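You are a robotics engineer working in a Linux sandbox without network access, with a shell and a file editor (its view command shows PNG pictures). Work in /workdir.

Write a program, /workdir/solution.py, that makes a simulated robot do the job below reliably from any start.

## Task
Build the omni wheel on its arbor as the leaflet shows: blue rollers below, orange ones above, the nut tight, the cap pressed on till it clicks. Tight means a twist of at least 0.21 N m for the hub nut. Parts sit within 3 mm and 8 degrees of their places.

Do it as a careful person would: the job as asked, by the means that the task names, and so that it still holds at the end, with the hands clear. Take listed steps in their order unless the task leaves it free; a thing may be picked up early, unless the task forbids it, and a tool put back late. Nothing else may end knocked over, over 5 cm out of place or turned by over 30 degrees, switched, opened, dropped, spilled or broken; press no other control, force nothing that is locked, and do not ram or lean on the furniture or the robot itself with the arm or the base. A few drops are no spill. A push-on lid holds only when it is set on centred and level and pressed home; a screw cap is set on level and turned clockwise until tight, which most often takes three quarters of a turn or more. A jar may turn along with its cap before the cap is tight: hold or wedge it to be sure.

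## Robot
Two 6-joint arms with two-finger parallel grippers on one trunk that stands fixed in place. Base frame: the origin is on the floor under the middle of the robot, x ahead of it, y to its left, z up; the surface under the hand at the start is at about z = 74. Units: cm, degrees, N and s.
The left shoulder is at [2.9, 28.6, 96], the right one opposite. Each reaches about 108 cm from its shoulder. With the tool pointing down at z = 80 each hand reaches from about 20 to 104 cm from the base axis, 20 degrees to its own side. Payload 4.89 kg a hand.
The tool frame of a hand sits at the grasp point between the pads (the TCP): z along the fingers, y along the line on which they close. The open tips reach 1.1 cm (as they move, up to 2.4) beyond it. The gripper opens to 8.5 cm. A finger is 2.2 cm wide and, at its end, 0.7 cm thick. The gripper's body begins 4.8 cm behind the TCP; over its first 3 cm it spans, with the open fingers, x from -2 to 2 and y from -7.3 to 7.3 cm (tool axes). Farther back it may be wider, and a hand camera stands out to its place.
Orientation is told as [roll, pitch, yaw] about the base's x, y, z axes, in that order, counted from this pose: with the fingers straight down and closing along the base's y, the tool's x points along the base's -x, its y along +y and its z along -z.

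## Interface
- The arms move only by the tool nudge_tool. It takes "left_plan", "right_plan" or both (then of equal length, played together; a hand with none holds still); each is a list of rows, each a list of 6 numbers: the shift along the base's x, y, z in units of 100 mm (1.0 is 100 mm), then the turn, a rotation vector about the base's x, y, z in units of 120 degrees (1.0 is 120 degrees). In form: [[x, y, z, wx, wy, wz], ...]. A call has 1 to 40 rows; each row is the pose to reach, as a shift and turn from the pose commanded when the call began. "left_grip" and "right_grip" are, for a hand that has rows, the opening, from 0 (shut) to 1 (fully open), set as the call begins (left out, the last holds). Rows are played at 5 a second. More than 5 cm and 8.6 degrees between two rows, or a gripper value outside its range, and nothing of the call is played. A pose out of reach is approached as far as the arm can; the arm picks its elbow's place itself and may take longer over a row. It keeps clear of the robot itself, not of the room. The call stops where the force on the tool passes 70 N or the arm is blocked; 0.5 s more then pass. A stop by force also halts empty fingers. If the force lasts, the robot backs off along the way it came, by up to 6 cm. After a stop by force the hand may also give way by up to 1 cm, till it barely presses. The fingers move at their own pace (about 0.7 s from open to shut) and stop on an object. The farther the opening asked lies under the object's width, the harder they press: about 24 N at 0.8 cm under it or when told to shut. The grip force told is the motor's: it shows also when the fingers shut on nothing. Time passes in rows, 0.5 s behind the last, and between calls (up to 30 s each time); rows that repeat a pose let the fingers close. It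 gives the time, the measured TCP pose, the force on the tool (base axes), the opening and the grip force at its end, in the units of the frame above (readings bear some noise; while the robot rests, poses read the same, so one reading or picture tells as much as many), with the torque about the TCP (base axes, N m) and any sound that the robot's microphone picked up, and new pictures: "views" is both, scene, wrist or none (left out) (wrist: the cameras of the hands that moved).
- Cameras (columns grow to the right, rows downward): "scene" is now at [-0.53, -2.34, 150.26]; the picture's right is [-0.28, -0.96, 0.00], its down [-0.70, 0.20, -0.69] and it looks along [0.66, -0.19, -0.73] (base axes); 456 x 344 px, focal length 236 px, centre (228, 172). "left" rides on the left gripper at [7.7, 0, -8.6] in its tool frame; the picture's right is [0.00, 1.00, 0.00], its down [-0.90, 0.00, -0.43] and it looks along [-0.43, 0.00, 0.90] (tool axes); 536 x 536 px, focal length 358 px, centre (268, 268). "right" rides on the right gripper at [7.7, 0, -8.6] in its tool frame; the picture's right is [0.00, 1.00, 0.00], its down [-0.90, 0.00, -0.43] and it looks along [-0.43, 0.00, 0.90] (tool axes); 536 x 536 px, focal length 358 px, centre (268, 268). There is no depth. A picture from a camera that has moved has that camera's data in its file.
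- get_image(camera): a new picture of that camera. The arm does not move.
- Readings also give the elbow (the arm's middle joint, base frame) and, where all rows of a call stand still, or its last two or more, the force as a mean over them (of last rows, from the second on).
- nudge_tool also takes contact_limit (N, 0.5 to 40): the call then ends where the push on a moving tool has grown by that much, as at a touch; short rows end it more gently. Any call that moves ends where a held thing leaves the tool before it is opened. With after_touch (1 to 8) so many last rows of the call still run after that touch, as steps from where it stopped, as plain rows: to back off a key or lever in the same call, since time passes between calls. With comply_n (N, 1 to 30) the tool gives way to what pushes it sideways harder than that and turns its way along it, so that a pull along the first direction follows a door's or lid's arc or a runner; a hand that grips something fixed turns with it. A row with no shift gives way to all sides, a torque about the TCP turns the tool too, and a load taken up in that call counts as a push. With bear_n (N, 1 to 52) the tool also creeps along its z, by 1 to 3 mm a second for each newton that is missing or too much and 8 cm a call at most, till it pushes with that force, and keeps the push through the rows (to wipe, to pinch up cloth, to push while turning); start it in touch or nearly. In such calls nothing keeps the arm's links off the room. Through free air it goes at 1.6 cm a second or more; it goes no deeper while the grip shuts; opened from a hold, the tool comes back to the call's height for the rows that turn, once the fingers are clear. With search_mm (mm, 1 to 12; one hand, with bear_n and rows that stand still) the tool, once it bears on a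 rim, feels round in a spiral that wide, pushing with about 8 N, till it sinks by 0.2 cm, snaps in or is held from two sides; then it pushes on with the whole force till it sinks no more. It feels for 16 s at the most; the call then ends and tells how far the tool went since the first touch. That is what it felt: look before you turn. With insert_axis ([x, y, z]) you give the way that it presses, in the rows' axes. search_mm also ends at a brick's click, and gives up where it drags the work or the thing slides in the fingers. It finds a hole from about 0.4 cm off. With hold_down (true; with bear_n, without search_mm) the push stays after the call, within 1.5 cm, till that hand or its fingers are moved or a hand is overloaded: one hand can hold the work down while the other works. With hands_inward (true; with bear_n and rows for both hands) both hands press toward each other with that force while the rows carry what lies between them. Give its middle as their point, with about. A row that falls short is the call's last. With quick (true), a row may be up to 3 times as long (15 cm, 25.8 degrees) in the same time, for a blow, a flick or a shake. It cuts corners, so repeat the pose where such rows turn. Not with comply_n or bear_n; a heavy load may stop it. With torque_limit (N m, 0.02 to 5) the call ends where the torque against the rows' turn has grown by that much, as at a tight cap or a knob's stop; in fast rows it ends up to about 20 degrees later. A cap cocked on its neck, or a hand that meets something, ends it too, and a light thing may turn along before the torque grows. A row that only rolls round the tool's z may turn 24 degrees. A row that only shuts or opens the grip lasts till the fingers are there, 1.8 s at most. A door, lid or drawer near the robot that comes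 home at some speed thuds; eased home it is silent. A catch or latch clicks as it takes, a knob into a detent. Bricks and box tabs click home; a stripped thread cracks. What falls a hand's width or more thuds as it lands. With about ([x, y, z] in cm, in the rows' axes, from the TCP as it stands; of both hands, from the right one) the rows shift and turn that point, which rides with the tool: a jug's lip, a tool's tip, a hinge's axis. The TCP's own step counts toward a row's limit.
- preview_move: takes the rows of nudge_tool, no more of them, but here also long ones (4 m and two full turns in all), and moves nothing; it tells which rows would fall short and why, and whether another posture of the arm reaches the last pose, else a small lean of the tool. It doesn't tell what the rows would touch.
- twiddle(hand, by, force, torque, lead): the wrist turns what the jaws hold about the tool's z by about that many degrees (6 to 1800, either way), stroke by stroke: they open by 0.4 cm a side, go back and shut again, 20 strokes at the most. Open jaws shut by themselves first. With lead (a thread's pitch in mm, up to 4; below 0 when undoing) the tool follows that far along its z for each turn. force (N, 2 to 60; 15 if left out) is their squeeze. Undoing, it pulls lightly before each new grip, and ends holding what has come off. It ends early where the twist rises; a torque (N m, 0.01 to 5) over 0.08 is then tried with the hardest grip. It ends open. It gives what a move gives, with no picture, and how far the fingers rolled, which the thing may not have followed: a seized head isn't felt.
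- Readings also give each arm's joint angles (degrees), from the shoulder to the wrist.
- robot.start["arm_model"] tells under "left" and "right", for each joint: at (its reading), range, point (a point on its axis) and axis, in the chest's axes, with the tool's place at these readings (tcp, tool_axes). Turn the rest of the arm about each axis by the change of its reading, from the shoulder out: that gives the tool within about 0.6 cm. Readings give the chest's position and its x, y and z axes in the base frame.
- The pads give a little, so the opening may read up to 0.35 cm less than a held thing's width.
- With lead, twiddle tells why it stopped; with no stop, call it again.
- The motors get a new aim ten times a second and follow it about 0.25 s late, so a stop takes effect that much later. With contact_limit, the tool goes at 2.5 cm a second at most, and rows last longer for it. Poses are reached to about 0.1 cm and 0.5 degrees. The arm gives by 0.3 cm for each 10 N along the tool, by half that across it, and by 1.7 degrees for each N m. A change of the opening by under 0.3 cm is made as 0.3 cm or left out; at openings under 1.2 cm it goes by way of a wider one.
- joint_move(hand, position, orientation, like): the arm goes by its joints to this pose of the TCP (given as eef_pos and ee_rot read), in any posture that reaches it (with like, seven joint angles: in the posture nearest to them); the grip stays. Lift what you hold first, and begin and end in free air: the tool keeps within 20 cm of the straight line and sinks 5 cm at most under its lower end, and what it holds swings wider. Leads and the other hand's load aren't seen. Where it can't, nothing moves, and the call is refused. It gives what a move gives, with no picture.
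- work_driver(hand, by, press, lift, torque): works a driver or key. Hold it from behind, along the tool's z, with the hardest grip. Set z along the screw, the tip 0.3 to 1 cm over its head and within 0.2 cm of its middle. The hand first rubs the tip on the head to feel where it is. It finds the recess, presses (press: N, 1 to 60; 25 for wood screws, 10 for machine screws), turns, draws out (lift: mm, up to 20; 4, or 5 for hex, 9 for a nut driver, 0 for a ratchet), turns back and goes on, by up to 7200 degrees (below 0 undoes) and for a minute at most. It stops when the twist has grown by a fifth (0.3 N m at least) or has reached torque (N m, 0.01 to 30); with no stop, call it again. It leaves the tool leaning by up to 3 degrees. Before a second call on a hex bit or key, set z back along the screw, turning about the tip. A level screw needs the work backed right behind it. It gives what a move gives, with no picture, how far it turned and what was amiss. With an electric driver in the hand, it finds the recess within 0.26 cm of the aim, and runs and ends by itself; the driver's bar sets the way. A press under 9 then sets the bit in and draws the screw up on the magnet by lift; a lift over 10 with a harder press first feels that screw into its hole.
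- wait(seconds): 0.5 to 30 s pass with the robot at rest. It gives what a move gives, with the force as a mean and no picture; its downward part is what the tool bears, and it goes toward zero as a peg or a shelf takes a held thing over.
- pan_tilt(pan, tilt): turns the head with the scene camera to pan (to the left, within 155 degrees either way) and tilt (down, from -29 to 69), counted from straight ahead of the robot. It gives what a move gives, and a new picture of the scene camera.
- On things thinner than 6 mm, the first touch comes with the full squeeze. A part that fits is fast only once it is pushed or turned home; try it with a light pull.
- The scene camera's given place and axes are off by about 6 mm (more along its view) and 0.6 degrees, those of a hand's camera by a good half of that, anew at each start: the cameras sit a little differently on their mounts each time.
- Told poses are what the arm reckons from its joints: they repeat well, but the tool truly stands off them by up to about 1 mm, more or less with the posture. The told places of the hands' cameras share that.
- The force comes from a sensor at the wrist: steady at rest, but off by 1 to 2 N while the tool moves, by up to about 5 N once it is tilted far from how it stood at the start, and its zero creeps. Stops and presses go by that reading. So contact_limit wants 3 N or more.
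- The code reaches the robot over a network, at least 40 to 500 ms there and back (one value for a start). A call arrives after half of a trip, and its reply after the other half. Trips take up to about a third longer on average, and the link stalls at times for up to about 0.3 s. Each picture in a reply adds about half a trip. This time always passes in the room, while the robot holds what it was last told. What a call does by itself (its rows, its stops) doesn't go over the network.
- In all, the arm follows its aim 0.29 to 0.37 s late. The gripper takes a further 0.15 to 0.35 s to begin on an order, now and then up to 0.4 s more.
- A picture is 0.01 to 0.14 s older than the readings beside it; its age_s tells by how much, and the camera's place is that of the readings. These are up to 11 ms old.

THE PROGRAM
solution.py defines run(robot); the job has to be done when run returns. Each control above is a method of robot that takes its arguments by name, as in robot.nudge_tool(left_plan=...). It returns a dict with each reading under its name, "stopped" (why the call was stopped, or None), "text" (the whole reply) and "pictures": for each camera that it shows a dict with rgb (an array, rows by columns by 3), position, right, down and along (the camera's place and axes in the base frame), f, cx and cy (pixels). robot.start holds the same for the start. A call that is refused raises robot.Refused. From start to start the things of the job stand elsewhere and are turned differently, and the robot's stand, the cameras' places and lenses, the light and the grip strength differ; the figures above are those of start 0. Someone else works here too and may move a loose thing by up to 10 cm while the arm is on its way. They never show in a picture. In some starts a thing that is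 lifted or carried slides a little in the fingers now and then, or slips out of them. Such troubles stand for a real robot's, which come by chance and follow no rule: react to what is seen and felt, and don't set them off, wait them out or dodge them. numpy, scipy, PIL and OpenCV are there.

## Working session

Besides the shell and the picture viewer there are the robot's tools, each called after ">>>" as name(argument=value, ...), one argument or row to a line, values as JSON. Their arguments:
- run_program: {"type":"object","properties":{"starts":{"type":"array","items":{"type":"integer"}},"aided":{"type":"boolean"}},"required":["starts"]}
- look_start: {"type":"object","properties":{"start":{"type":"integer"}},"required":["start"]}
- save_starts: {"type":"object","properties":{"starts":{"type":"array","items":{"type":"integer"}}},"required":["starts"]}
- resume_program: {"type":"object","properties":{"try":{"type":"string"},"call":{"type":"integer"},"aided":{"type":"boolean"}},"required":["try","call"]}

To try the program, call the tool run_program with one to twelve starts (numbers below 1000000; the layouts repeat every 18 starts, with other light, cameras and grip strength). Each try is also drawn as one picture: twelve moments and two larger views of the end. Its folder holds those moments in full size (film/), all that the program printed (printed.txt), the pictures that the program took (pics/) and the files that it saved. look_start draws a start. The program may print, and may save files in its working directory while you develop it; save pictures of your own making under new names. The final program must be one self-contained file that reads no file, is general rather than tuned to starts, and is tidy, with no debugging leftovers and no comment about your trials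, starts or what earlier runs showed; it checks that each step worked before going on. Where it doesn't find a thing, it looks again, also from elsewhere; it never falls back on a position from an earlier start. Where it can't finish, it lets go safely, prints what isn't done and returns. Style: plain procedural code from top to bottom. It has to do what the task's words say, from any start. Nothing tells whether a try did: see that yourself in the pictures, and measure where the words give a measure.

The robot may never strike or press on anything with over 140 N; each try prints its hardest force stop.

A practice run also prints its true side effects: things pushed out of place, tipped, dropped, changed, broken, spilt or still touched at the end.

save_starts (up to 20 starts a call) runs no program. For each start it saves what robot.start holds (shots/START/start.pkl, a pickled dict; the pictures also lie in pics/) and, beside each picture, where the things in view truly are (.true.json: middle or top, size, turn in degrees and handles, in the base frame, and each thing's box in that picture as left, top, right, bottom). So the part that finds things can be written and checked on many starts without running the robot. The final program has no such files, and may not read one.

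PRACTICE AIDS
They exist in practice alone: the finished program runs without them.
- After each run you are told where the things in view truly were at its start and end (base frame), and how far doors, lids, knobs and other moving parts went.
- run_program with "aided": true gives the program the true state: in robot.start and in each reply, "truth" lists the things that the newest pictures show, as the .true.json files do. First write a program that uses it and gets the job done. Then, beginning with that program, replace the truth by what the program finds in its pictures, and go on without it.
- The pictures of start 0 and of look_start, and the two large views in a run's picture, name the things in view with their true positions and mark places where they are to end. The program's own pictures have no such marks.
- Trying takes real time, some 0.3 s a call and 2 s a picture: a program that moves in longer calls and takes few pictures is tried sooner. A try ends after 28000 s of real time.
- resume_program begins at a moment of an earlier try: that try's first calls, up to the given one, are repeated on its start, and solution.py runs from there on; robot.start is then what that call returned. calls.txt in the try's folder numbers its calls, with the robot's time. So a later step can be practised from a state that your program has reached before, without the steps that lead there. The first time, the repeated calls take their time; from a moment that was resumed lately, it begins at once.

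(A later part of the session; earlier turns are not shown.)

>>> run_program(
  starts=[28,29,35,36,37,38,39,40,42,43,44,45],
)

```text
start 28: the program ran to its end; ended at 818 s after 354 calls; force stops 0; side effects: none; picture: runs/019_start28/film.png
truly, at the start (base frame, cm): middle carrier middle [84.4, 5.4, 75.2], turned -83.0 degrees; wheel cover middle [79.4, -37.9, 75.0], turned 95.0 degrees; blue roller middle [68.1, 11.9, 75.2], turned 36.0 degrees; blue roller middle [74.3, -1.4, 75.2], turned -68.0 degrees; blue roller middle [61.6, -0.3, 75.2], turned -155.0 degrees; blue roller middle [68.2, 0.6, 75.7], turned -13.0 degrees; blue roller middle [74.2, 11.0, 75.2], turned -177.0 degrees; orange roller middle [63.2, -12.6, 75.2], turned -21.0 degrees; orange roller middle [75.0, -26.3, 75.2], turned -77.0 degrees; orange roller middle [60.8, -29.6, 75.2], turned -161.0 degrees; orange roller middle [89.8, -38.2, 75.2], turned 140.0 degrees; orange roller middle [59.2, -23.0, 75.2], turned 153.0 degrees; hub washer middle [61.0, -7.5, 75.5], turned -90.0 degrees; hub nut middle [80.2, -27.1, 74.7], turned 24.0 degrees; hub cap middle [70.2, -14.9, 74.9], turned -175.0 degrees; lower carrier middle [80.6, -14.5, 80.1], turned -90.0 degrees
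truly, at the end (base frame, cm): middle carrier middle [80.5, -14.5, 79.3], turned -89.0 degrees; wheel cover middle [84.3, -8.2, 78.9], turned 138.0 degrees; blue roller middle [76.0, -14.6, 77.8], turned -89.0 degrees; blue roller middle [79.2, -18.8, 77.8], turned 162.0 degrees; blue roller middle [79.0, -10.2, 77.8], turned -161.0 degrees; blue roller middle [84.2, -17.1, 77.8], turned 55.0 degrees; blue roller middle [84.1, -11.8, 77.8], turned 126.0 degrees; orange roller middle [85.0, -14.5, 79.9], turned 91.0 degrees; orange roller middle [81.9, -10.2, 79.9], turned 162.0 degrees; orange roller middle [81.9, -18.7, 79.9], turned -162.0 degrees; orange roller middle [76.9, -17.2, 79.9], turned 127.0 degrees; hub washer middle [61.0, -7.5, 75.5], turned -90.0 degrees; hub nut middle [80.2, -27.1, 74.7], turned 24.0 degrees; hub cap middle [70.2, -14.9, 74.9], turned -175.0 degrees; lower carrier middle [80.6, -14.5, 80.1], turned -90.0 degrees; cooling fan middle [63.5, 53.5, 77.0], turned -90.0 degrees
Not finished: no loose part of the kind 'cover' was found. Still to be fitted: cover, washer, nut, cap.

start 29: the program ran to its end; ended at 1242 s after 512 calls; force stops 0; side effects: none; picture: runs/019_start29/film.png
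truly, at the start (base frame, cm): middle carrier middle [83.7, 8.3, 75.2], turned -56.0 degrees; wheel cover middle [84.5, -36.3, 75.0], turned 73.0 degrees; blue roller middle [88.9, -23.7, 75.2], turned 122.0 degrees; blue roller middle [80.9, -25.6, 75.2], turned -78.0 degrees; blue roller middle [61.0, -25.4, 75.2], turned -162.0 degrees; blue roller middle [86.0, -2.9, 75.2], turned -169.0 degrees; blue roller middle [63.5, 8.8, 75.2], turned -99.0 degrees; orange roller middle [61.5, -37.9, 75.2], turned -160.0 degrees; orange roller middle [73.7, -29.7, 75.2], turned -143.0 degrees; orange roller middle [60.7, -12.1, 75.2], turned 9.0 degrees; orange roller middle [59.5, -18.9, 75.2], turned -87.0 degrees; orange roller middle [61.0, -31.4, 75.2], turned -81.0 degrees; hub washer middle [61.0, -7.5, 75.5], turned -90.0 degrees; hub cap middle [57.1, -30.1, 74.9], turned -63.0 degrees; blade fuse middle [73.5, 30.0, 75.9], turned -90.0 degrees; network module middle [66.5, 36.5, 75.8], turned -90.0 degrees
truly, at the end (base frame, cm): middle carrier middle [80.5, -14.5, 79.3], turned -89.0 degrees; wheel cover middle [80.6, -14.5, 81.1], turned 55.0 degrees; blue roller middle [76.0, -14.6, 77.8], turned -88.0 degrees; blue roller middle [79.3, -18.8, 77.8], turned 164.0 degrees; blue roller middle [79.0, -10.2, 77.8], turned -160.0 degrees; blue roller middle [84.1, -11.8, 77.8], turned 127.0 degrees; blue roller middle [84.2, -17.0, 77.8], turned 55.0 degrees; orange roller middle [81.7, -10.2, 79.9], turned 163.0 degrees; orange roller middle [85.0, -14.4, 79.9], turned 91.0 degrees; orange roller middle [81.9, -18.7, 79.9], turned -161.0 degrees; orange roller middle [76.8, -12.0, 79.9], turned 56.0 degrees; orange roller middle [76.9, -17.2, 79.9],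 turned -53.0 degrees; hub washer middle [80.5, -14.4, 82.0], turned -171.0 degrees; hub nut middle [80.5, -14.5, 82.7], turned 160.0 degrees; hub cap middle [80.5, -14.5, 84.1], turned -67.0 degrees; lower carrier middle [80.6, -14.5, 80.1], turned -89.0 degrees
The wheel is built: the nut is tight and the cap has clicked on.

start 35: the program ran to its end; ended at 872 s after 323 calls; force stops 0; side effects: none; picture: runs/019_start35/film.png
truly, at the start (base frame, cm): middle carrier middle [88.2, 8.7, 75.2], turned 75.0 degrees; wheel cover middle [74.7, -40.8, 75.0], turned -51.0 degrees; blue roller middle [56.2, -25.5, 75.2], turned 155.0 degrees; blue roller middle [82.0, -9.4, 75.2], turned -177.0 degrees; blue roller middle [72.7, 6.7, 75.2], turned -64.0 degrees; blue roller middle [73.9, -2.9, 75.2], turned -62.0 degrees; blue roller middle [54.6, 4.3, 75.2], turned 148.0 degrees; orange roller middle [68.0, -19.8, 75.2], turned -31.0 degrees; orange roller middle [83.1, -29.2, 75.2], turned -86.0 degrees; orange roller middle [70.7, -28.2, 75.2], turned -2.0 degrees; orange roller middle [56.2, -43.8, 75.2], turned 45.0 degrees; hub washer middle [56.0, -12.5, 75.5], turned -90.0 degrees; hub nut middle [71.1, -9.8, 74.7], turned 101.0 degrees; hub cap middle [55.7, -30.4, 74.9], turned 103.0 degrees; blade fuse middle [68.5, 25.0, 75.9], turned -90.0 degrees; blade fuse middle [75.5, 25.0, 75.9], turned -90.0 degrees
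truly, at the end (base frame, cm): middle carrier middle [75.5, -19.5, 79.3], turned 55.0 degrees; wheel cover middle [75.4, -19.6, 81.1], turned -17.0 degrees; blue roller middle [74.0, -15.2, 77.8], turned -161.0 degrees; blue roller middle [79.0, -16.8, 77.8], turned 127.0 degrees; blue roller middle [79.1, -22.1, 77.8], turned 55.0 degrees; blue roller middle [74.1, -23.8, 77.8], turned -17.0 degrees; blue roller middle [71.0, -19.6, 77.8], turned -89.0 degrees; orange roller middle [79.9, -19.4, 79.9], turned -88.0 degrees; orange roller middle [71.7, -17.0, 79.9], turned 56.0 degrees; orange roller middle [71.9, -22.2, 79.9], turned -52.0 degrees; orange roller middle [76.9, -23.8, 79.9], turned 20.0 degrees; orange roller middle [76.7, -15.2, 79.9], turned -17.0 degrees; hub washer middle [75.4, -19.5, 82.0], turned -89.0 degrees; hub nut middle [75.5, -19.5, 82.7], turned 110.0 degrees; hub cap middle [75.5, -19.5, 84.2], turned 106.0 degrees; lower carrier middle [75.6, -19.5, 80.1], turned -89.0 degrees
The wheel is built: the nut is tight and the cap has clicked on.

start 36: the program ran to its end; ended at 884 s after 321 calls; force stops 0; side effects: none; picture: runs/019_start36/film.png
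truly, at the start (base frame, cm): middle carrier middle [81.4, -0.4, 75.2], turned 121.0 degrees; wheel cover middle [83.0, -37.3, 75.0], turned -131.0 degrees; blue roller middle [62.7, -12.7, 75.2], turned 166.0 degrees; blue roller middle [69.0, -1.0, 75.9], turned 0.0 degrees; blue roller middle [62.0, 7.4, 75.2], turned -153.0 degrees; blue roller middle [86.7, -26.5, 75.2], turned -12.0 degrees; orange roller middle [61.1, 1.5, 75.2], turned -115.0 degrees; orange roller middle [59.1, -33.4, 75.2], turned 90.0 degrees; orange roller middle [70.8, -13.4, 75.2], turned 4.0 degrees; orange roller middle [61.8, -40.0, 75.2], turned -112.0 degrees; orange roller middle [69.7, -17.3, 75.7], turned 177.0 degrees; hub washer middle [61.0, -7.5, 75.5], turned -90.0 degrees; hub nut middle [57.3, -9.3, 74.7], turned 85.0 degrees; hub cap middle [61.1, -18.0, 74.9], turned 113.0 degrees; blade fuse middle [73.5, 30.0, 75.9], turned -90.0 degrees; network module middle [66.5, 36.5, 75.8], turned -90.0 degrees
truly, at the end (base frame, cm): middle carrier middle [80.5, -14.5, 79.3], turned 127.0 degrees; wheel cover middle [80.5, -14.4, 81.1], turned -161.0 degrees; blue roller middle [84.2, -17.0, 77.8], turned -125.0 degrees; blue roller middle [84.1, -11.8, 77.8], turned -52.0 degrees; blue roller middle [79.2, -18.8, 77.8], turned 163.0 degrees; blue roller middle [76.0, -14.6, 77.8], turned 92.0 degrees; orange roller middle [81.8, -10.1, 79.9], turned 163.0 degrees; orange roller middle [76.9, -17.2, 79.9], turned -53.0 degrees; orange roller middle [85.0, -14.4, 79.9], turned 91.0 degrees; orange roller middle [76.8, -11.9, 79.9], turned -125.0 degrees; orange roller middle [82.0, -18.7, 79.9], turned -161.0 degrees; hub washer middle [80.5, -14.5, 82.0], turned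 -88.0 degrees; hub nut middle [80.5, -14.5, 82.7], turned 52.0 degrees; hub cap middle [80.5, -14.5, 84.1], turned 112.0 degrees; lower carrier middle [80.6, -14.5, 80.1], turned -88.0 degrees; leaflet middle [107.7, -19.7, 87.3], turned -87.0 degrees
The wheel is built: the nut is tight and the cap has clicked on.

start 37: the program ran to its end; ended at 837 s after 342 calls; force stops 0; side effects: none; picture: runs/019_start37/film.png
truly, at the start (base frame, cm): middle carrier middle [83.1, -9.5, 75.2], turned -32.0 degrees; wheel cover middle [85.2, -49.7, 75.0], turned 179.0 degrees; blue roller middle [79.6, 1.8, 75.2], turned 34.0 degrees; blue roller middle [58.7, -10.3, 75.2], turned 97.0 degrees; blue roller middle [89.0, -34.7, 75.2], turned 138.0 degrees; blue roller middle [78.9, -34.9, 75.2], turned -172.0 degrees; blue roller middle [66.8, -53.1, 75.2], turned 137.0 degrees; orange roller middle [61.7, -23.8, 75.2], turned 146.0 degrees; orange roller middle [61.2, -33.2, 75.2], turned 111.0 degrees; orange roller middle [68.6, -28.3, 75.7], turned 144.0 degrees; orange roller middle [62.1, -47.1, 75.2], turned -37.0 degrees; orange roller middle [60.4, -41.6, 75.2], turned -2.0 degrees; hub washer middle [61.0, -17.5, 75.5], turned -90.0 degrees; hub cap middle [76.2, -41.4, 74.9], turned -105.0 degrees; blade fuse middle [73.5, 20.0, 75.9], turned -90.0 degrees; lower carrier middle [80.6, -24.5, 80.1], turned -90.0 degrees
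truly, at the end (base frame, cm): middle carrier middle [80.5, -24.5, 79.3], turned -19.0 degrees; wheel cover middle [80.5, -24.3, 81.1], turned -162.0 degrees; blue roller middle [79.1, -20.2, 77.8], turned 18.0 degrees; blue roller middle [84.1, -27.1, 77.8], turned -126.0 degrees; blue roller middle [76.1, -24.5, 77.8], turned 90.0 degrees; blue roller middle [84.2, -21.9, 77.8], turned 126.0 degrees; orange roller middle [76.9, -21.9, 79.9], turned -127.0 degrees; orange roller middle [81.9, -28.8, 79.9], turned -163.0 degrees; orange roller middle [85.0, -24.5, 79.9], turned -91.0 degrees; orange roller middle [76.8, -27.0, 79.9], turned -55.0 degrees; orange roller middle [82.0, -20.2, 79.9], turned -19.0 degrees; hub washer middle [80.6, -24.5, 82.0], turned -108.0 degrees; hub nut middle [80.5, -24.5, 83.3], turned 166.0 degrees; hub cap middle [76.2, -41.4, 74.9], turned -105.0 degrees; lower carrier middle [80.6, -24.5, 80.1], turned -90.0 degrees; leaflet middle [107.0, -24.2, 87.3], turned -79.0 degrees
Not finished: the nut was not screwed down tight. Still to be fitted: nut, cap.

start 38: the program ran to its end; ended at 942 s after 365 calls; force stops 0; side effects: none; picture: runs/019_start38/film.png
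truly, at the start (base frame, cm): middle carrier middle [87.8, 12.3, 75.2], turned 74.0 degrees; wheel cover middle [85.2, -37.1, 75.0], turned 17.0 degrees; blue roller middle [61.1, 3.7, 75.2], turned 159.0 degrees; blue roller middle [77.1, -23.8, 75.2], turned 17.0 degrees; blue roller middle [59.8, -26.7, 75.2], turned 39.0 degrees; blue roller middle [56.6, -36.7, 75.2], turned -123.0 degrees; blue roller middle [62.2, -14.1, 75.2], turned -100.0 degrees; orange roller middle [56.6, -2.0, 75.2], turned 102.0 degrees; orange roller middle [85.6, -1.2, 75.2], turned 173.0 degrees; orange roller middle [72.1, -44.3, 75.0], turned -10.0 degrees; orange roller middle [69.3, -11.8, 75.7], turned -41.0 degrees; orange roller middle [75.8, -38.1, 75.2], turned -96.0 degrees; hub washer middle [61.0, -7.5, 75.5], turned -90.0 degrees; hub nut middle [78.9, 1.5, 74.7], turned -41.0 degrees; hub cap middle [90.4, -23.3, 74.9], turned 134.0 degrees; blade fuse middle [73.5, 30.0, 75.9], turned -90.0 degrees
truly, at the end (base frame, cm): middle carrier middle [80.5, -14.5, 79.3], turned 54.0 degrees; wheel cover middle [80.5, -14.6, 81.1], turned -18.0 degrees; blue roller middle [84.2, -11.9, 77.8], turned 125.0 degrees; blue roller middle [84.2, -17.1, 77.8], turned 53.0 degrees; blue roller middle [79.2, -10.2, 77.8], turned 18.0 degrees; blue roller middle [79.2, -18.8, 77.8], turned 161.0 degrees; orange roller middle [82.0, -10.3, 79.9], turned 162.0 degrees; orange roller middle [76.8, -17.1, 79.9], turned 125.0 degrees; orange roller middle [81.9, -18.8, 79.9], turned 18.0 degrees; orange roller middle [85.0, -14.5, 79.9], turned 90.0 degrees; orange roller middle [76.9, -11.8, 79.9], turned -127.0 degrees; hub washer middle [80.5, -14.4, 82.0], turned -90.0 degrees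; hub nut middle [80.5, -14.5, 82.7], turned -58.0 degrees; hub cap middle [80.5, -14.5, 84.1], turned 133.0 degrees; lower carrier middle [80.6, -14.5, 80.1], turned -90.0 degrees; leaflet middle [105.5, -19.4, 87.3], turned -94.0 degrees
The wheel is built: the nut is tight and the cap has clicked on.

start 39: the program ran to its end; ended at 1218 s after 341 calls; force stops 0; side effects: none; picture: runs/019_start39/film.png
truly, at the start (base frame, cm): middle carrier middle [82.6, 3.4, 75.2], turned -72.0 degrees; wheel cover middle [83.1, -46.8, 75.0], turned 13.0 degrees; blue roller middle [61.4, -27.3, 75.2], turned 32.0 degrees; blue roller middle [61.9, -9.7, 75.2], turned -53.0 degrees; blue roller middle [78.6, -11.5, 75.2], turned -5.0 degrees; blue roller middle [80.8, -35.9, 75.2], turned 128.0 degrees; blue roller middle [62.4, -0.7, 75.2], turned -168.0 degrees; orange roller middle [65.0, -44.5, 75.2], turned 107.0 degrees; orange roller middle [61.1, -37.8, 75.2], turned 3.0 degrees; orange roller middle [72.5, -40.3, 75.4], turned 26.0 degrees; orange roller middle [58.0, -49.5, 75.2], turned 175.0 degrees; orange roller middle [64.8, -50.7, 75.2], turned 134.0 degrees; hub washer middle [61.0, -17.5, 75.5], turned -90.0 degrees; hub nut middle [89.9, -29.1, 74.7], turned 166.0 degrees; hub cap middle [86.3, -36.5, 74.9], turned 47.0 degrees; blade fuse middle [73.5, 20.0, 75.9], turned -90.0 degrees
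truly, at the end (base frame, cm): middle carrier middle [80.5, -24.5, 79.3], turned -91.0 degrees; wheel cover middle [80.5, -24.5, 81.1], turned -19.0 degrees; blue roller middle [76.0, -24.4, 77.8], turned -90.0 degrees; blue roller middle [84.2, -27.1, 77.8], turned 53.0 degrees; blue roller middle [84.2, -21.9, 77.8], turned -54.0 degrees; blue roller middle [79.1, -28.7, 77.8], turned 162.0 degrees; blue roller middle [79.1, -20.2, 77.8], turned -162.0 degrees; orange roller middle [81.9, -28.7, 79.9], turned -163.0 degrees; orange roller middle [81.9, -20.2, 79.9], turned -18.0 degrees; orange roller middle [85.0, -24.5, 79.9], turned -90.0 degrees; orange roller middle [76.9, -21.8, 79.9], turned -127.0 degrees; orange roller middle [76.8, -27.0, 79.9], turned 126.0 degrees; hub washer middle [80.5, -24.4, 82.0], turned -90.0 degrees; hub nut middle [80.5, -24.5, 82.8], turned 155.0 degrees; lower carrier middle [80.6, -24.5, 80.1], turned -91.0 degrees; leaflet middle [106.0, -14.4, 87.3], turned -84.0 degrees
Not finished: the nut was not screwed down tight. Still to be fitted: cap.

start 40: the program ran to its end; ended at 901 s after 344 calls; force stops 0; side effects: none; picture: runs/019_start40/film.png
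truly, at the start (base frame, cm): middle carrier middle [88.8, 14.2, 75.2], turned 159.0 degrees; wheel cover middle [79.7, -43.1, 75.0], turned 89.0 degrees; blue roller middle [61.1, -16.5, 75.2], turned 92.0 degrees; blue roller middle [71.4, 13.8, 75.2], turned -26.0 degrees; blue roller middle [87.4, 4.0, 75.2], turned -171.0 degrees; blue roller middle [61.1, 3.3, 75.2], turned -174.0 degrees; orange roller middle [82.8, -1.7, 75.2], turned 53.0 degrees; orange roller middle [60.9, -33.1, 75.2], turned 15.0 degrees; orange roller middle [90.3, -19.0, 75.2], turned -143.0 degrees; orange roller middle [69.8, -14.9, 75.2], turned 160.0 degrees; orange roller middle [87.8, -31.7, 75.2], turned 146.0 degrees; hub nut middle [80.1, -26.0, 74.7], turned 19.0 degrees; network module middle [66.5, 36.5, 75.8], turned -90.0 degrees; blade fuse middle [73.5, 30.0, 75.9], turned -90.0 degrees; processor module middle [73.0, 36.5, 75.8], turned -90.0 degrees; blade fuse middle [80.5, 30.0, 75.9], turned -90.0 degrees
truly, at the end (base frame, cm): middle carrier middle [80.5, -14.5, 79.3], turned 127.0 degrees; wheel cover middle [80.5, -14.6, 81.1], turned -17.0 degrees; blue roller middle [79.2, -18.8, 77.8], turned 164.0 degrees; blue roller middle [79.0, -10.3, 77.8], turned 19.0 degrees; blue roller middle [84.2, -17.1, 77.8], turned -125.0 degrees; blue roller middle [76.0, -14.7, 77.8], turned 92.0 degrees; orange roller middle [77.0, -17.3, 79.9], turned -53.0 degrees; orange roller middle [81.8, -10.2, 79.9], turned -16.0 degrees; orange roller middle [85.0, -14.4, 79.9], turned 91.0 degrees; orange roller middle [82.1, -18.7, 79.9], turned -161.0 degrees; orange roller middle [76.8, -12.0, 79.9], turned -124.0 degrees; hub washer middle [80.5, -14.5, 82.0],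 turned -89.0 degrees; hub nut middle [80.5, -14.5, 82.7], turned 1.0 degrees; hub cap middle [80.5, -14.5, 84.1], turned -68.0 degrees; lower carrier middle [80.6, -14.5, 80.1], turned -88.0 degrees; network module middle [66.5, 36.5, 75.8], turned -90.0 degrees
The wheel is built: the nut is tight and the cap has clicked on.

start 42: the program ran to its end; ended at 868 s after 332 calls; force stops 0; side effects: none; picture: runs/019_start42/film.png
truly, at the start (base frame, cm): middle carrier middle [82.7, 7.7, 75.2], turned -30.0 degrees; wheel cover middle [84.4, -32.9, 75.0], turned -100.0 degrees; blue roller middle [57.0, 4.3, 75.2], turned -4.0 degrees; blue roller middle [62.9, -1.1, 75.2], turned -122.0 degrees; blue roller middle [63.3, -19.2, 75.2], turned 100.0 degrees; blue roller middle [89.5, -7.7, 75.2], turned -67.0 degrees; blue roller middle [61.4, -39.3, 75.2], turned 62.0 degrees; orange roller middle [60.9, -26.0, 75.2], turned -17.0 degrees; orange roller middle [77.7, -4.6, 75.2], turned -13.0 degrees; orange roller middle [74.5, -26.5, 75.2], turned 32.0 degrees; orange roller middle [58.5, -15.7, 75.2], turned 80.0 degrees; orange roller middle [75.5, -35.2, 75.2], turned -92.0 degrees; hub washer middle [61.0, -7.5, 75.5], turned -90.0 degrees; hub nut middle [68.5, 13.8, 74.7], turned 95.0 degrees; blade fuse middle [73.5, 30.0, 75.9], turned -90.0 degrees; network module middle [66.5, 36.5, 75.8], turned -90.0 degrees
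truly, at the end (base frame, cm): middle carrier middle [80.5, -14.5, 79.3], turned -17.0 degrees; wheel cover middle [80.4, -14.5, 81.1], turned -89.0 degrees; blue roller middle [84.1, -11.8, 77.8], turned -53.0 degrees; blue roller middle [79.0, -10.2, 77.8], turned 19.0 degrees; blue roller middle [84.2, -17.1, 77.8], turned -125.0 degrees; blue roller middle [79.1, -18.8, 77.8], turned -17.0 degrees; orange roller middle [81.7, -10.2, 79.9], turned -17.0 degrees; orange roller middle [85.0, -14.4, 79.9], turned -89.0 degrees; orange roller middle [82.0, -18.7, 79.9], turned 19.0 degrees; orange roller middle [76.8, -12.0, 79.9], turned 55.0 degrees; orange roller middle [76.9, -17.2, 79.9], turned 127.0 degrees; hub washer middle [80.5, -14.5, 82.0], turned -89.0 degrees; hub nut middle [80.5, -14.5, 82.7], turned 75.0 degrees; hub cap middle [80.5, -14.5, 84.1], turned -68.0 degrees; lower carrier middle [80.6, -14.5, 80.1], turned -89.0 degrees; cooling fan middle [63.5, 53.5, 77.0], turned -90.0 degrees
The wheel is built: the nut is tight and the cap has clicked on.

start 43: the program ran to its end; ended at 844 s after 327 calls; force stops 0; side effects: none; picture: runs/019_start43/film.png
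truly, at the start (base frame, cm): middle carrier middle [77.5, 7.0, 75.2], turned 126.0 degrees; wheel cover middle [79.0, -39.3, 75.0], turned 14.0 degrees; blue roller middle [55.3, -20.4, 75.2], turned 38.0 degrees; blue roller middle [57.6, 11.6, 75.2], turned 157.0 degrees; blue roller middle [85.0, -18.7, 75.2], turned -3.0 degrees; blue roller middle [70.7, -4.1, 75.2], turned 170.0 degrees; blue roller middle [64.2, 13.9, 75.2], turned 68.0 degrees; orange roller middle [82.6, -26.5, 75.2], turned 142.0 degrees; orange roller middle [58.7, 3.3, 75.2], turned 106.0 degrees; orange roller middle [55.9, -35.2, 75.2], turned 9.0 degrees; orange roller middle [67.9, -30.5, 75.3], turned -20.0 degrees; orange roller middle [54.2, -28.5, 75.2], turned 178.0 degrees; hub washer middle [56.0, -7.5, 75.5], turned -90.0 degrees; hub nut middle [59.1, -2.8, 74.7], turned -130.0 degrees; hub cap middle [83.2, -4.7, 74.9], turned 33.0 degrees; blade fuse middle [68.5, 30.0, 75.9], turned -90.0 degrees
truly, at the end (base frame, cm): middle carrier middle [75.5, -14.5, 79.3], turned 127.0 degrees; wheel cover middle [75.5, -14.5, 81.1], turned -17.0 degrees; blue roller middle [79.2, -17.1, 77.8], turned -125.0 degrees; blue roller middle [79.1, -11.7, 77.8], turned -53.0 degrees; blue roller middle [74.0, -10.2, 77.8], turned -161.0 degrees; blue roller middle [74.2, -18.8, 77.8], turned -17.0 degrees; orange roller middle [71.8, -17.2, 79.9], turned 127.0 degrees; orange roller middle [76.9, -18.7, 79.9], turned 19.0 degrees; orange roller middle [71.8, -11.9, 79.9], turned 55.0 degrees; orange roller middle [79.9, -14.4, 79.9], turned 91.0 degrees; orange roller middle [76.8, -10.2, 79.9], turned 162.0 degrees; hub washer middle [75.4, -14.5, 82.0], turned -88.0 degrees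; hub nut middle [75.5, -14.5, 82.7], turned -159.0 degrees; hub cap middle [75.5, -14.5, 84.1], turned 28.0 degrees; lower carrier middle [75.6, -14.5, 80.1], turned -89.0 degrees; network module middle [61.5, 36.5, 75.8], turned -90.0 degrees
The wheel is built: the nut is tight and the cap has clicked on.

start 44: the program ran to its end; ended at 966 s after 368 calls; force stops 0; side effects: none; picture: runs/019_start44/film.png
truly, at the start (base frame, cm): middle carrier middle [81.2, 2.3, 75.2], turned -17.0 degrees; wheel cover middle [84.0, -43.0, 75.0], turned -117.0 degrees; blue roller middle [81.1, -9.4, 75.2], turned -34.0 degrees; blue roller middle [57.6, -21.4, 75.2], turned 97.0 degrees; blue roller middle [58.3, 0.4, 75.2], turned 44.0 degrees; blue roller middle [89.7, -30.4, 75.2], turned 81.0 degrees; blue roller middle [70.3, -18.5, 75.2], turned 173.0 degrees; orange roller middle [70.4, -12.8, 75.7], turned -153.0 degrees; orange roller middle [63.7, -23.3, 75.2], turned -27.0 degrees; orange roller middle [73.6, -42.0, 75.2], turned 73.0 degrees; orange roller middle [54.9, -31.0, 75.0], turned 104.0 degrees; orange roller middle [60.9, -40.3, 75.2], turned 159.0 degrees; hub washer middle [61.0, -12.5, 75.5], turned -90.0 degrees; hub nut middle [89.3, -23.5, 74.7], turned -79.0 degrees; hub cap middle [84.1, -30.0, 74.9], turned -144.0 degrees; lower carrier middle [80.6, -19.5, 80.1], turned -90.0 degrees
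truly, at the end (base frame, cm): middle carrier middle [80.5, -19.5, 79.3], turned -16.0 degrees; wheel cover middle [80.4, -19.5, 81.1], turned -88.0 degrees; blue roller middle [76.0, -19.6, 77.8], turned -88.0 degrees; blue roller middle [79.0, -15.3, 77.8], turned -160.0 degrees; blue roller middle [84.0, -16.8, 77.8], turned -52.0 degrees; blue roller middle [79.2, -23.8, 77.8], turned -16.0 degrees; blue roller middle [84.2, -22.0, 77.8], turned -125.0 degrees; orange roller middle [85.0, -19.4, 79.9], turned 92.0 degrees; orange roller middle [81.8, -15.2, 79.9], turned -16.0 degrees; orange roller middle [82.0, -23.7, 79.9], turned -160.0 degrees; orange roller middle [76.8, -17.0, 79.9], turned -124.0 degrees; orange roller middle [76.9, -22.2, 79.9], turned -53.0 degrees; hub washer middle [80.4, -19.5, 82.0], turned -88.0 degrees; hub nut middle [80.5, -19.5, 82.7], turned -39.0 degrees; hub cap middle [80.5, -19.5, 84.1], turned -152.0 degrees; lower carrier middle [80.6, -19.5, 80.1], turned -88.0 degrees
The wheel is built: the nut is tight and the cap has clicked on.

start 45: the program ran to its end; ended at 1054 s after 355 calls; force stops 0; side effects: none; picture: runs/019_start45/film.png
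truly, at the start (base frame, cm): middle carrier middle [71.8, 2.6, 75.2], turned -117.0 degrees; wheel cover middle [71.1, -35.6, 75.0], turned -74.0 degrees; blue roller middle [63.8, 13.7, 75.2], turned 130.0 degrees; blue roller middle [51.8, 13.7, 75.2], turned 49.0 degrees; blue roller middle [57.0, -7.8, 75.7], turned 1.0 degrees; blue roller middle [52.2, -38.3, 75.2], turned 169.0 degrees; blue roller middle [50.8, -0.8, 75.2], turned -122.0 degrees; orange roller middle [51.0, -14.1, 75.2], turned 85.0 degrees; orange roller middle [55.1, -21.2, 75.4], turned -174.0 degrees; orange roller middle [49.3, -32.9, 75.2], turned -162.0 degrees; orange roller middle [58.0, -16.2, 75.4], turned 96.0 degrees; orange roller middle [64.5, -16.6, 75.2], turned 96.0 degrees; hub washer middle [51.0, -7.5, 75.5], turned -90.0 degrees; hub nut middle [49.2, 6.6, 74.7], turned 142.0 degrees; hub cap middle [72.6, -25.2, 74.9], turned 26.0 degrees; blade fuse middle [63.5, 30.0, 75.9], turned -90.0 degrees
truly, at the end (base frame, cm): middle carrier middle [70.5, -14.5, 79.3], turned -91.0 degrees; wheel cover middle [70.4, -14.5, 81.1], turned -91.0 degrees; blue roller middle [66.0, -14.4, 77.8], turned -91.0 degrees; blue roller middle [69.3, -10.2, 77.8], turned 16.0 degrees; blue roller middle [74.1, -17.2, 77.8], turned 53.0 degrees; blue roller middle [69.1, -18.7, 77.8], turned 160.0 degrees; orange roller middle [67.0, -11.8, 79.9], turned 53.0 degrees; orange roller middle [71.8, -18.7, 79.9], turned -163.0 degrees; orange roller middle [72.1, -10.3, 79.9], turned 161.0 degrees; orange roller middle [66.9, -17.1, 79.9], turned 125.0 degrees; orange roller middle [75.0, -14.5, 79.9], turned 89.0 degrees; hub washer middle [70.6, -14.5, 82.0], turned -91.0 degrees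; hub nut middle [70.5, -14.5, 83.1], turned 2.0 degrees; hub cap middle [72.6, -25.2, 74.9], turned 26.0 degrees; lower carrier middle [70.6, -14.5, 80.1], turned -92.0 degrees; leaflet middle [96.4, -16.4, 87.3], turned -87.0 degrees
Not finished: the nut was not screwed down tight. Still to be fitted: nut, cap.
```

```bash
cd /workdir; for s in 37 39 45 36; do echo == $s; n=$(grep -n "grasp True.*held nut" runs/019_start$s/log.txt | head -1 | cut -d: -f1); tail -n +$n runs/019_start$s/log.txt | grep -v -e ' follow ' -e ' fit2 ' | cut -c1-330 | head -42; done
```

```text
== 37
 906 #301 grasp True [ 89.39 -22.12  76.77] yaw 0 lean [-0. 10.] o4.4 m0.13 c0.21 open 2.97 held nut [ 0.03 -0.01  1.65] ax [ 0.151 -0.024 -0.988] yaw -179.7 s0.84 n68
 919 #303   * nudge_tool {'contact_limit': 3} stop: stopped in row 20 (right hand): the force on the tool changed by as much as was asked; the commanded pose now  [] F [-0.2, 0.6, 1.0] T [-0.05, -0.07, 0.02] o 2.97
 922 #305 LAY DOWN
 922 #305 take nut [ 86.55 -10.95  75.22] ax [0. 0. 1.] yaw -0.2 s-1.00 n-1 | [ 86.55 -10.95  76.8 ] yaw -0 lean [ 0. -0.] o4.4 m0.50 c0.00
 939 #313 grasp True [ 86.51 -10.99  76.8 ] yaw -0 lean [-0.  0.] o4.4 m0.50 c0.00 open 2.97 held nut [ 0.   -0.    1.63] ax [-0.016 -0.023 -1.   ] yaw -179.8 s0.94 n71
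 943 #315   outline [0.1 0.6]
 943 #315 carry cover [ 80.42 -24.48  81.93] ax [ 0.001 -0.003  1.   ] yaw 35.3 s0.80 n340 d [ 0.045 -0.006  0.004] -0.1
 953 #317   * nudge_tool {'contact_limit': 3} stop: stopped in row 13 (right hand): the force on the tool changed by as much as was asked; the commanded pose now  [] F [0.3, 0.8, 0.8] T [0.0, 0.03, 0.01] o 2.97
 953 #317   height 0.87 lat [0.08 0.  ]
 953 #317   height 0.87 lat [0.08 0.  ]
 956 #318   height 0.86 lat [ 0.06 -0.02]
1112 #319   * twiddle {'hand': 'right', 'by': 1800, 'force': 15, 'torque': 0.3, 'lead': 1.5} stop: the grip shut on nothing [] F [0.1, 1.6, 0.4] T [-0.07, -0.03, 0.02] o 1.91
1112 #319      ['fingers rolled: 510.0', 'strokes: 4', 'stopped: the grip shut on nothing']
1112 #319   height 1.32 lat [-0.05  0.39]
1122 #320   height 1.32 lat [-0.05  0.39]
1190 #321   * twiddle {'hand': 'right', 'by': 1800, 'force': 15, 'torque': 0.3, 'lead': 1.5} stop: the grip shut on nothing [] F [0.2, 1.4, 0.7] T [-0.18, 0.01, 0.0] o 0.0
1190 #321      ['fingers rolled: 18.0', 'strokes: 1', 'stopped: the grip shut on nothing']
1190 #321   height 1.69 lat [-0.16  0.35]
1197 #322   height 1.69 lat [-0.16  0.35]
1215 #323   * twiddle {'hand': 'right', 'by': 1800, 'force': 15, 'torque': 0.3, 'lead': 1.5} stop: the jaws are shut, and hold nothing [] F [0.1, 1.6, 0.6] T [-0.2, 0.01, 0.0] o 0.0
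1215 #323      ['fingers rolled: 0.0', 'strokes: 0', 'stopped: the jaws are shut, and hold nothing']
1215 #323   height 1.69 lat [-0.16  0.35]
1222 #324   height 1.69 lat [-0.16  0.35]
1238 #325   * twiddle {'hand': 'right', 'by': 1800, 'force': 15, 'torque': 0.3, 'lead': 1.5} stop: the jaws are shut, and hold nothing [] F [0.2, 1.5, 0.7] T [-0.2, 0.03, 0.0] o 0.0
1238 #325      ['fingers rolled: 0.0', 'strokes: 0', 'stopped: the jaws are shut, and hold nothing']
1238 #325   height 1.69 lat [-0.16  0.35]
1245 #326   height 1.69 lat [-0.16  0.35]
1262 #327   * twiddle {'hand': 'right', 'by': 1800, 'force': 15, 'torque': 0.3, 'lead': 1.5} stop: the jaws are shut, and hold nothing [] F [0.2, 1.7, 0.8] T [-0.21, 0.01, 0.0] o 0.0
1262 #327      ['fingers rolled: 0.0', 'strokes: 0', 'stopped: the jaws are shut, and hold nothing']
1262 #327   height 1.69 lat [-0.16  0.35]
1271 #328   height 1.69 lat [-0.16  0.35]
1288 #329   * twiddle {'hand': 'right', 'by': 1800, 'force': 15, 'torque': 0.3, 'lead': 1.5} stop: the jaws are shut, and hold nothing [] F [0.1, 1.6, 0.6] T [-0.21, 0.02, 0.0] o 0.0
1288 #329      ['fingers rolled: 0.0', 'strokes: 0', 'stopped: the jaws are shut, and hold nothing']
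1288 #329   height 1.69 lat [-0.16  0.35]
1296 #330   height 1.69 lat [-0.16  0.35]
1310 #331   * twiddle {'hand': 'right', 'by': 1800, 'force': 15, 'torque': 0.3, 'lead': 1.5} stop: the jaws are shut, and hold nothing [] F [-0.1, 1.5, 0.6] T [-0.2, -0.02, 0.01] o 0.0
1310 #331      ['fingers rolled: 0.0', 'strokes: 0', 'stopped: the jaws are shut, and hold nothing']
1310 #331   height 1.69 lat [-0.16  0.35]
1316 #332   height 1.69 lat [-0.16  0.35]
1332 #333   * twiddle {'hand': 'right', 'by': 1800, 'force': 15, 'torque': 0.3, 'lead': 1.5} stop: the jaws are shut, and hold nothing [] F [0.1, 1.4, 0.8] T [-0.17, 0.01, 0.0] o 0.0
1332 #333      ['fingers rolled: 0.0', 'strokes: 0', 'stopped: the jaws are shut, and hold nothing']
1359 #341 NOT SEATED nut [ 80.51 -24.45  83.85] ax [ 0.016 -0.006  1.   ] yaw 35.2 s0.93 n256 [ 0.08 -0.03  0.63]
== 39
 896 #312 grasp True [ 89.91 -29.07  76.8 ] yaw 15 lean [-0.  0.] o4.4 m0.49 c0.01 open 3.0 held nut [-0.01 -0.    1.6 ] ax [-0.002  0.002 -1.   ] yaw -165.0 s0.91 n70
 900 #314   outline [-0.2  0.2]
 900 #314 carry cover [ 80.52 -24.5   81.92] ax [0.    0.001 1.   ] yaw 36.2 s0.84 n340 d [ 0.017 -0.033  0.003] -0.08
 908 #316   * nudge_tool {'contact_limit': 3} stop: stopped in row 14 (right hand): the force on the tool changed by as much as was asked; the commanded pose now  [] F [0.0, 0.5, 1.5] T [-0.08, 0.05, 0.0] o 3.0
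 908 #316   height 0.85 lat [-0.01  0.05]
 908 #316   height 0.85 lat [-0.01  0.05]
 911 #317   height 0.85 lat [-0.01  0.05]
1091 #318   * twiddle {'hand': 'right', 'by': 1800, 'force': 15, 'torque': 0.3, 'lead': 1.5} stop: None [] F [0.0, 0.7, -0.1] T [-0.09, 0.02, 0.01] o 4.48
1091 #318      ['fingers rolled: 1050.0', 'strokes: 7']
1091 #318   height 0.51 lat [-0.02  0.07]
1094 #319   height 0.51 lat [-0.02  0.07]
1359 #320   * twiddle {'hand': 'right', 'by': np.float64(1474.0261640511358), 'force': 15, 'torque': 0.3, 'lead': 1.5} stop: the grip shut on nothing [] F [-0.1, 0.2, 0.2] T [0.02, -0.01, 0.01] o 0.97
1359 #320      ['fingers rolled: 776.0', 'strokes: 6', 'stopped: the grip shut on nothing']
1359 #320   height 0.89 lat [0.07 0.09]
1366 #321   height 0.89 lat [0.07 0.09]
1525 #322   * twiddle {'hand': 'right', 'by': 1800, 'force': 15, 'torque': 0.3, 'lead': 1.5} stop: it turns too hard, or the strokes slip, at about 0.23 N m [] F [-0.1, 1.0, 0.1] T [-0.14, 0.01, 0.01] o 1.55
1525 #322      ['fingers rolled: 156.0', 'strokes: 5', 'stopped: it turns too hard, or the strokes slip, at about 0.23 N m']
1525 #322   height 0.91 lat [0.   0.06]
1526 #323   height 0.91 lat [0.   0.06]
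1690 #324   * twiddle {'hand': 'right', 'by': 1800, 'force': 15, 'torque': 0.3, 'lead': 1.5} stop: it turns too hard, or the strokes slip, at about 0.22 N m [] F [-0.3, 0.2, 0.2] T [-0.02, -0.03, 0.0] o 1.55
1690 #324      ['fingers rolled: 260.0', 'strokes: 5', 'stopped: it turns too hard, or the strokes slip, at about 0.22 N m']
1690 #324   height 0.89 lat [0.04 0.09]
1692 #325   height 0.89 lat [0.04 0.09]
1962 #326   * twiddle {'hand': 'right', 'by': 1800, 'force': 15, 'torque': 0.3, 'lead': 1.5} stop: None [] F [-0.3, 0.8, 0.4] T [-0.11, -0.03, 0.0] o 1.55
1962 #326      ['fingers rolled: 920.0', 'strokes: 6']
1962 #326   height 0.90 lat [0.05 0.05]
1967 #327   height 0.90 lat [0.05 0.05]
2140 #328   * twiddle {'hand': 'right', 'by': 1800, 'force': 15, 'torque': 0.3, 'lead': 1.5} stop: it turns too hard, or the strokes slip, at about 0.23 N m [] F [0.0, 0.3, 0.1] T [-0.03, 0.01, 0.01] o 1.55
2140 #328      ['fingers rolled: 283.0', 'strokes: 5', 'stopped: it turns too hard, or the strokes slip, at about 0.23 N m']
2140 #328   height 0.89 lat [0.   0.06]
2143 #329   height 0.89 lat [0.   0.06]
2417 #330   * twiddle {'hand': 'right', 'by': 1800, 'force': 15, 'torque': 0.3, 'lead': 1.5} stop: None [] F [0.1, 0.9, 0.3] T [-0.11, 0.02, 0.01] o 1.55
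2417 #330      ['fingers rolled: 950.0', 'strokes: 6']
2417 #330   height 0.91 lat [-0.05 -0.03]
2419 #331   height 0.91 lat [-0.05 -0.03]
2566 #332   * twiddle {'hand': 'right', 'by': 1800, 'force': 15, 'torque': 0.3, 'lead': 1.5} stop: it turns too hard, or the strokes slip, at about 0.22 N m [] F [-0.1, 0.6, -0.2] T [-0.07, 0.0, 0.01] o 1.55
2566 #332      ['fingers rolled: 225.0', 'strokes: 5', 'stopped: it turns too hard, or the strokes slip, at about 0.22 N m']
2586 #340 SEATED nut [ 80.54 -24.5   83.29] ax [ 0.013 -0.007  1.   ] yaw 36.2 s0.80 n254 [ 0.01 -0.01  0.07]
== 45
 917 #326 grasp True [49.29  6.59 76.8 ] yaw -0 lean [ 0. -0.] o4.4 m0.50 c0.00 open 2.96 held nut [-0.05  0.01  1.58] ax [ 0.01   0.031 -0.999] yaw -179.6 s0.97 n71
 924 #328   outline [-0.2 -0.2]
 924 #328 carry cover [ 70.51 -14.55  81.92] ax [-0.001 -0.001  1.   ] yaw 36.0 s0.79 n330 d [0.009 0.034 0.002] 0.09
 933 #330   * nudge_tool {'contact_limit': 3} stop: stopped in row 13 (right hand): the force on the tool changed by as much as was asked; the commanded pose now  [] F [0.4, -0.1, 1.0] T [-0.08, 0.03, -0.02] o 2.96
 933 #330   height 0.90 lat [-0.    0.01]
 933 #330   height 0.90 lat [-0.    0.01]
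 935 #331   height 0.90 lat [-0.    0.02]
1135 #332   * twiddle {'hand': 'right', 'by': 1800, 'force': 15, 'torque': 0.3, 'lead': 1.5} stop: None [] F [0.5, 0.2, 0.7] T [-0.04, 0.07, -0.03] o 4.44
1135 #332      ['fingers rolled: 1040.0', 'strokes: 7']
1135 #332   height 0.83 lat [-0.01 -0.05]
1137 #333   height 0.83 lat [-0.01 -0.05]
1248 #334   * twiddle {'hand': 'right', 'by': 1800, 'force': 15, 'torque': 0.3, 'lead': 1.5} stop: the grip shut on nothing [] F [-0.7, 1.4, 0.2] T [-0.05, -0.04, -0.03] o 0.92
1248 #334      ['fingers rolled: 180.0', 'strokes: 2', 'stopped: the grip shut on nothing']
1248 #334   height 1.30 lat [ 0.03 -0.12]
1254 #335   height 1.30 lat [ 0.03 -0.12]
1365 #336   * twiddle {'hand': 'right', 'by': 1800, 'force': 15, 'torque': 0.3, 'lead': 1.5} stop: it turns too hard, or the strokes slip, at about 0.13 N m [] F [-0.1, 0.4, -0.1] T [-0.06, -0.01, -0.04] o 1.68
1365 #336      ['fingers rolled: 204.0', 'strokes: 4', 'stopped: it turns too hard, or the strokes slip, at about 0.13 N m']
1365 #336   height 1.27 lat [ 0.06 -0.02]
1367 #337   height 1.27 lat [ 0.06 -0.02]
1460 #338   * twiddle {'hand': 'right', 'by': 1800, 'force': 15, 'torque': 0.3, 'lead': 1.5} stop: it turns too hard, or the strokes slip, at about 0.13 N m [] F [-0.4, 0.5, 0.4] T [-0.07, -0.03, -0.05] o 1.56
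1460 #338      ['fingers rolled: 128.0', 'strokes: 4', 'stopped: it turns too hard, or the strokes slip, at about 0.13 N m']
1460 #338   height 1.25 lat [ 0.08 -0.  ]
1463 #339   height 1.25 lat [ 0.08 -0.  ]
1566 #340   * twiddle {'hand': 'right', 'by': 1800, 'force': 15, 'torque': 0.3, 'lead': 1.5} stop: it turns too hard, or the strokes slip, at about 0.14 N m [] F [-0.2, 0.4, 0.3] T [-0.07, 0.0, -0.05] o 1.56
1566 #340      ['fingers rolled: 148.0', 'strokes: 4', 'stopped: it turns too hard, or the strokes slip, at about 0.14 N m']
1566 #340   height 1.26 lat [0.03 0.03]
1568 #341   height 1.26 lat [0.03 0.03]
1663 #342   * twiddle {'hand': 'right', 'by': 1800, 'force': 15, 'torque': 0.3, 'lead': 1.5} stop: it turns too hard, or the strokes slip, at about 0.13 N m [] F [0.0, 0.3, 0.8] T [-0.05, 0.02, -0.04] o 1.56
1663 #342      ['fingers rolled: 164.0', 'strokes: 4', 'stopped: it turns too hard, or the strokes slip, at about 0.13 N m']
1663 #342   height 1.26 lat [ 0.08 -0.04]
1664 #343   height 1.27 lat [ 0.1  -0.07]
1752 #344   * twiddle {'hand': 'right', 'by': 1800, 'force': 15, 'torque': 0.3, 'lead': 1.5} stop: it turns too hard, or the strokes slip, at about 0.11 N m [] F [0.0, 0.1, 0.4] T [-0.02, 0.02, -0.04] o 1.56
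1752 #344      ['fingers rolled: 179.0', 'strokes: 4', 'stopped: it turns too hard, or the strokes slip, at about 0.11 N m']
1752 #344   height 1.27 lat [ 0.05 -0.03]
1753 #345   height 1.27 lat [ 0.05 -0.03]
1945 #346   * twiddle {'hand': 'right', 'by': 1800, 'force': 15, 'torque': 0.3, 'lead': 1.5} stop: None [] F [0.0, 0.1, 0.5] T [-0.03, 0.03, -0.04] o 1.56
1945 #346      ['fingers rolled: 980.0', 'strokes: 6']
1962 #354 NOT SEATED nut [ 70.54 -14.53  83.53] ax [ 0.02  -0.009  1.   ] yaw 35.9 s0.85 n256 [ 0.04 -0.    0.31]
== 36
 762 #281 grasp True [57.27 -9.26 76.78] yaw 15 lean [ 0. -0.] o4.4 m0.49 c0.01 open 2.95 held nut [-0.02  0.    1.54] ax [ 0.001  0.005 -1.   ] yaw -165.0 s0.91 n70
 769 #283   outline [ 0.4 -0.4]
 769 #283 carry cover [ 80.51 -14.4   81.95] ax [-0.002 -0.004  1.   ] yaw 35.3 s0.79 n340 d [ 0.014 -0.028  0.002] 0.03
 779 #285   * nudge_tool {'contact_limit': 3} stop: stopped in row 13 (right hand): the force on the tool changed by as much as was asked; the commanded pose now  [] F [0.9, 0.1, 0.1] T [-0.01, 0.11, 0.04] o 2.95
 779 #285   height 0.84 lat [-0.05 -0.06]
 779 #285   height 0.84 lat [-0.05 -0.06]
 784 #286   height 0.84 lat [-0.05 -0.06]
 964 #287   * twiddle {'hand': 'right', 'by': 1800, 'force': 15, 'torque': 0.3, 'lead': 1.5} stop: None [] F [1.1, 0.0, -0.5] T [0.02, 0.17, 0.03] o 4.43
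 964 #287      ['fingers rolled: 1040.0', 'strokes: 7']
 964 #287   height 0.46 lat [-0.05 -0.08]
 965 #288   height 0.46 lat [-0.05 -0.08]
1182 #289   * twiddle {'hand': 'right', 'by': np.float64(1344.221753671743), 'force': 15, 'torque': 0.3, 'lead': 1.5} stop: None [] F [0.9, -0.4, -0.3] T [0.08, 0.13, 0.0] o 4.43
1182 #289      ['fingers rolled: 900.0', 'strokes: 6']
1182 #289   height 0.16 lat [-0.06 -0.08]
1185 #290   height 0.16 lat [-0.06 -0.08]
1303 #291   * twiddle {'hand': 'right', 'by': np.float64(624.4116997601076), 'force': 15, 'torque': 0.3, 'lead': 1.5} stop: the twist at the wrist rose to the torque asked for [] F [1.0, 0.0, 0.2] T [0.02, 0.14, 0.03] o 4.36
1303 #291      ['fingers rolled: 230.0', 'strokes: 4', 'stopped: the twist at the wrist rose to the torque asked for']
1327 #299 SEATED nut [ 80.5  -14.41  83.17] ax [ 0.023 -0.014  1.   ] yaw 35.3 s0.73 n255 [-0.01  0.   -0.07]
1327 #299 dump
1327 #299 take cap [ 61.07 -17.91  74.93] ax [-0.015  0.015  1.   ] yaw 0.0 s0.76 n58 | [ 61.04 -17.87  77.02] yaw 0 lean [-1. -1.] o3.2 m0.50 c0.00
1347 #307 grasp True [ 61.06 -17.97  77.01] yaw 0 lean [-0. -0.] o3.2 m0.50 c0.00 open 1.8 held cap [ 0.02 -0.06  2.08] ax [ 0.001 -0.001 -1.   ] yaw 179.9 s0.52 n33
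1355 #309   outline [-0.1  0. ]
1355 #309 carry cover [ 80.5  -14.41  81.95] ax [-0.002 -0.004  1.   ] yaw 37.0 s0.79 n340 d [ 0.006 -0.035  0.002] 1.74
1366 #311   * nudge_tool {'contact_limit': 3} stop: stopped in row 11 (right hand): the force on the tool changed by as much as was asked; the commanded pose now  [] F [0.5, -0.9, 1.3] T [-0.06, 0.08, 0.04] o 1.8
1366 #311   height 0.13 lat [-0.05 -0.06]
1379 #312   * nudge_tool {'bear_n': 35} stop: None ['heard: snap'] F [-6.4, -6.3, 35.4] T [0.05, 0.25, 0.04] o 1.76
1379 #312      ["right joints allow a turn about the tool's z of: [160.0, -180.0]", 'heard: snap']
1409 #320 SEATED cap [ 80.52 -14.43  84.01] ax [-0.031  0.021  0.999] yaw 37.1 s0.72 n123 [-0.   -0.02 -0.07]
```

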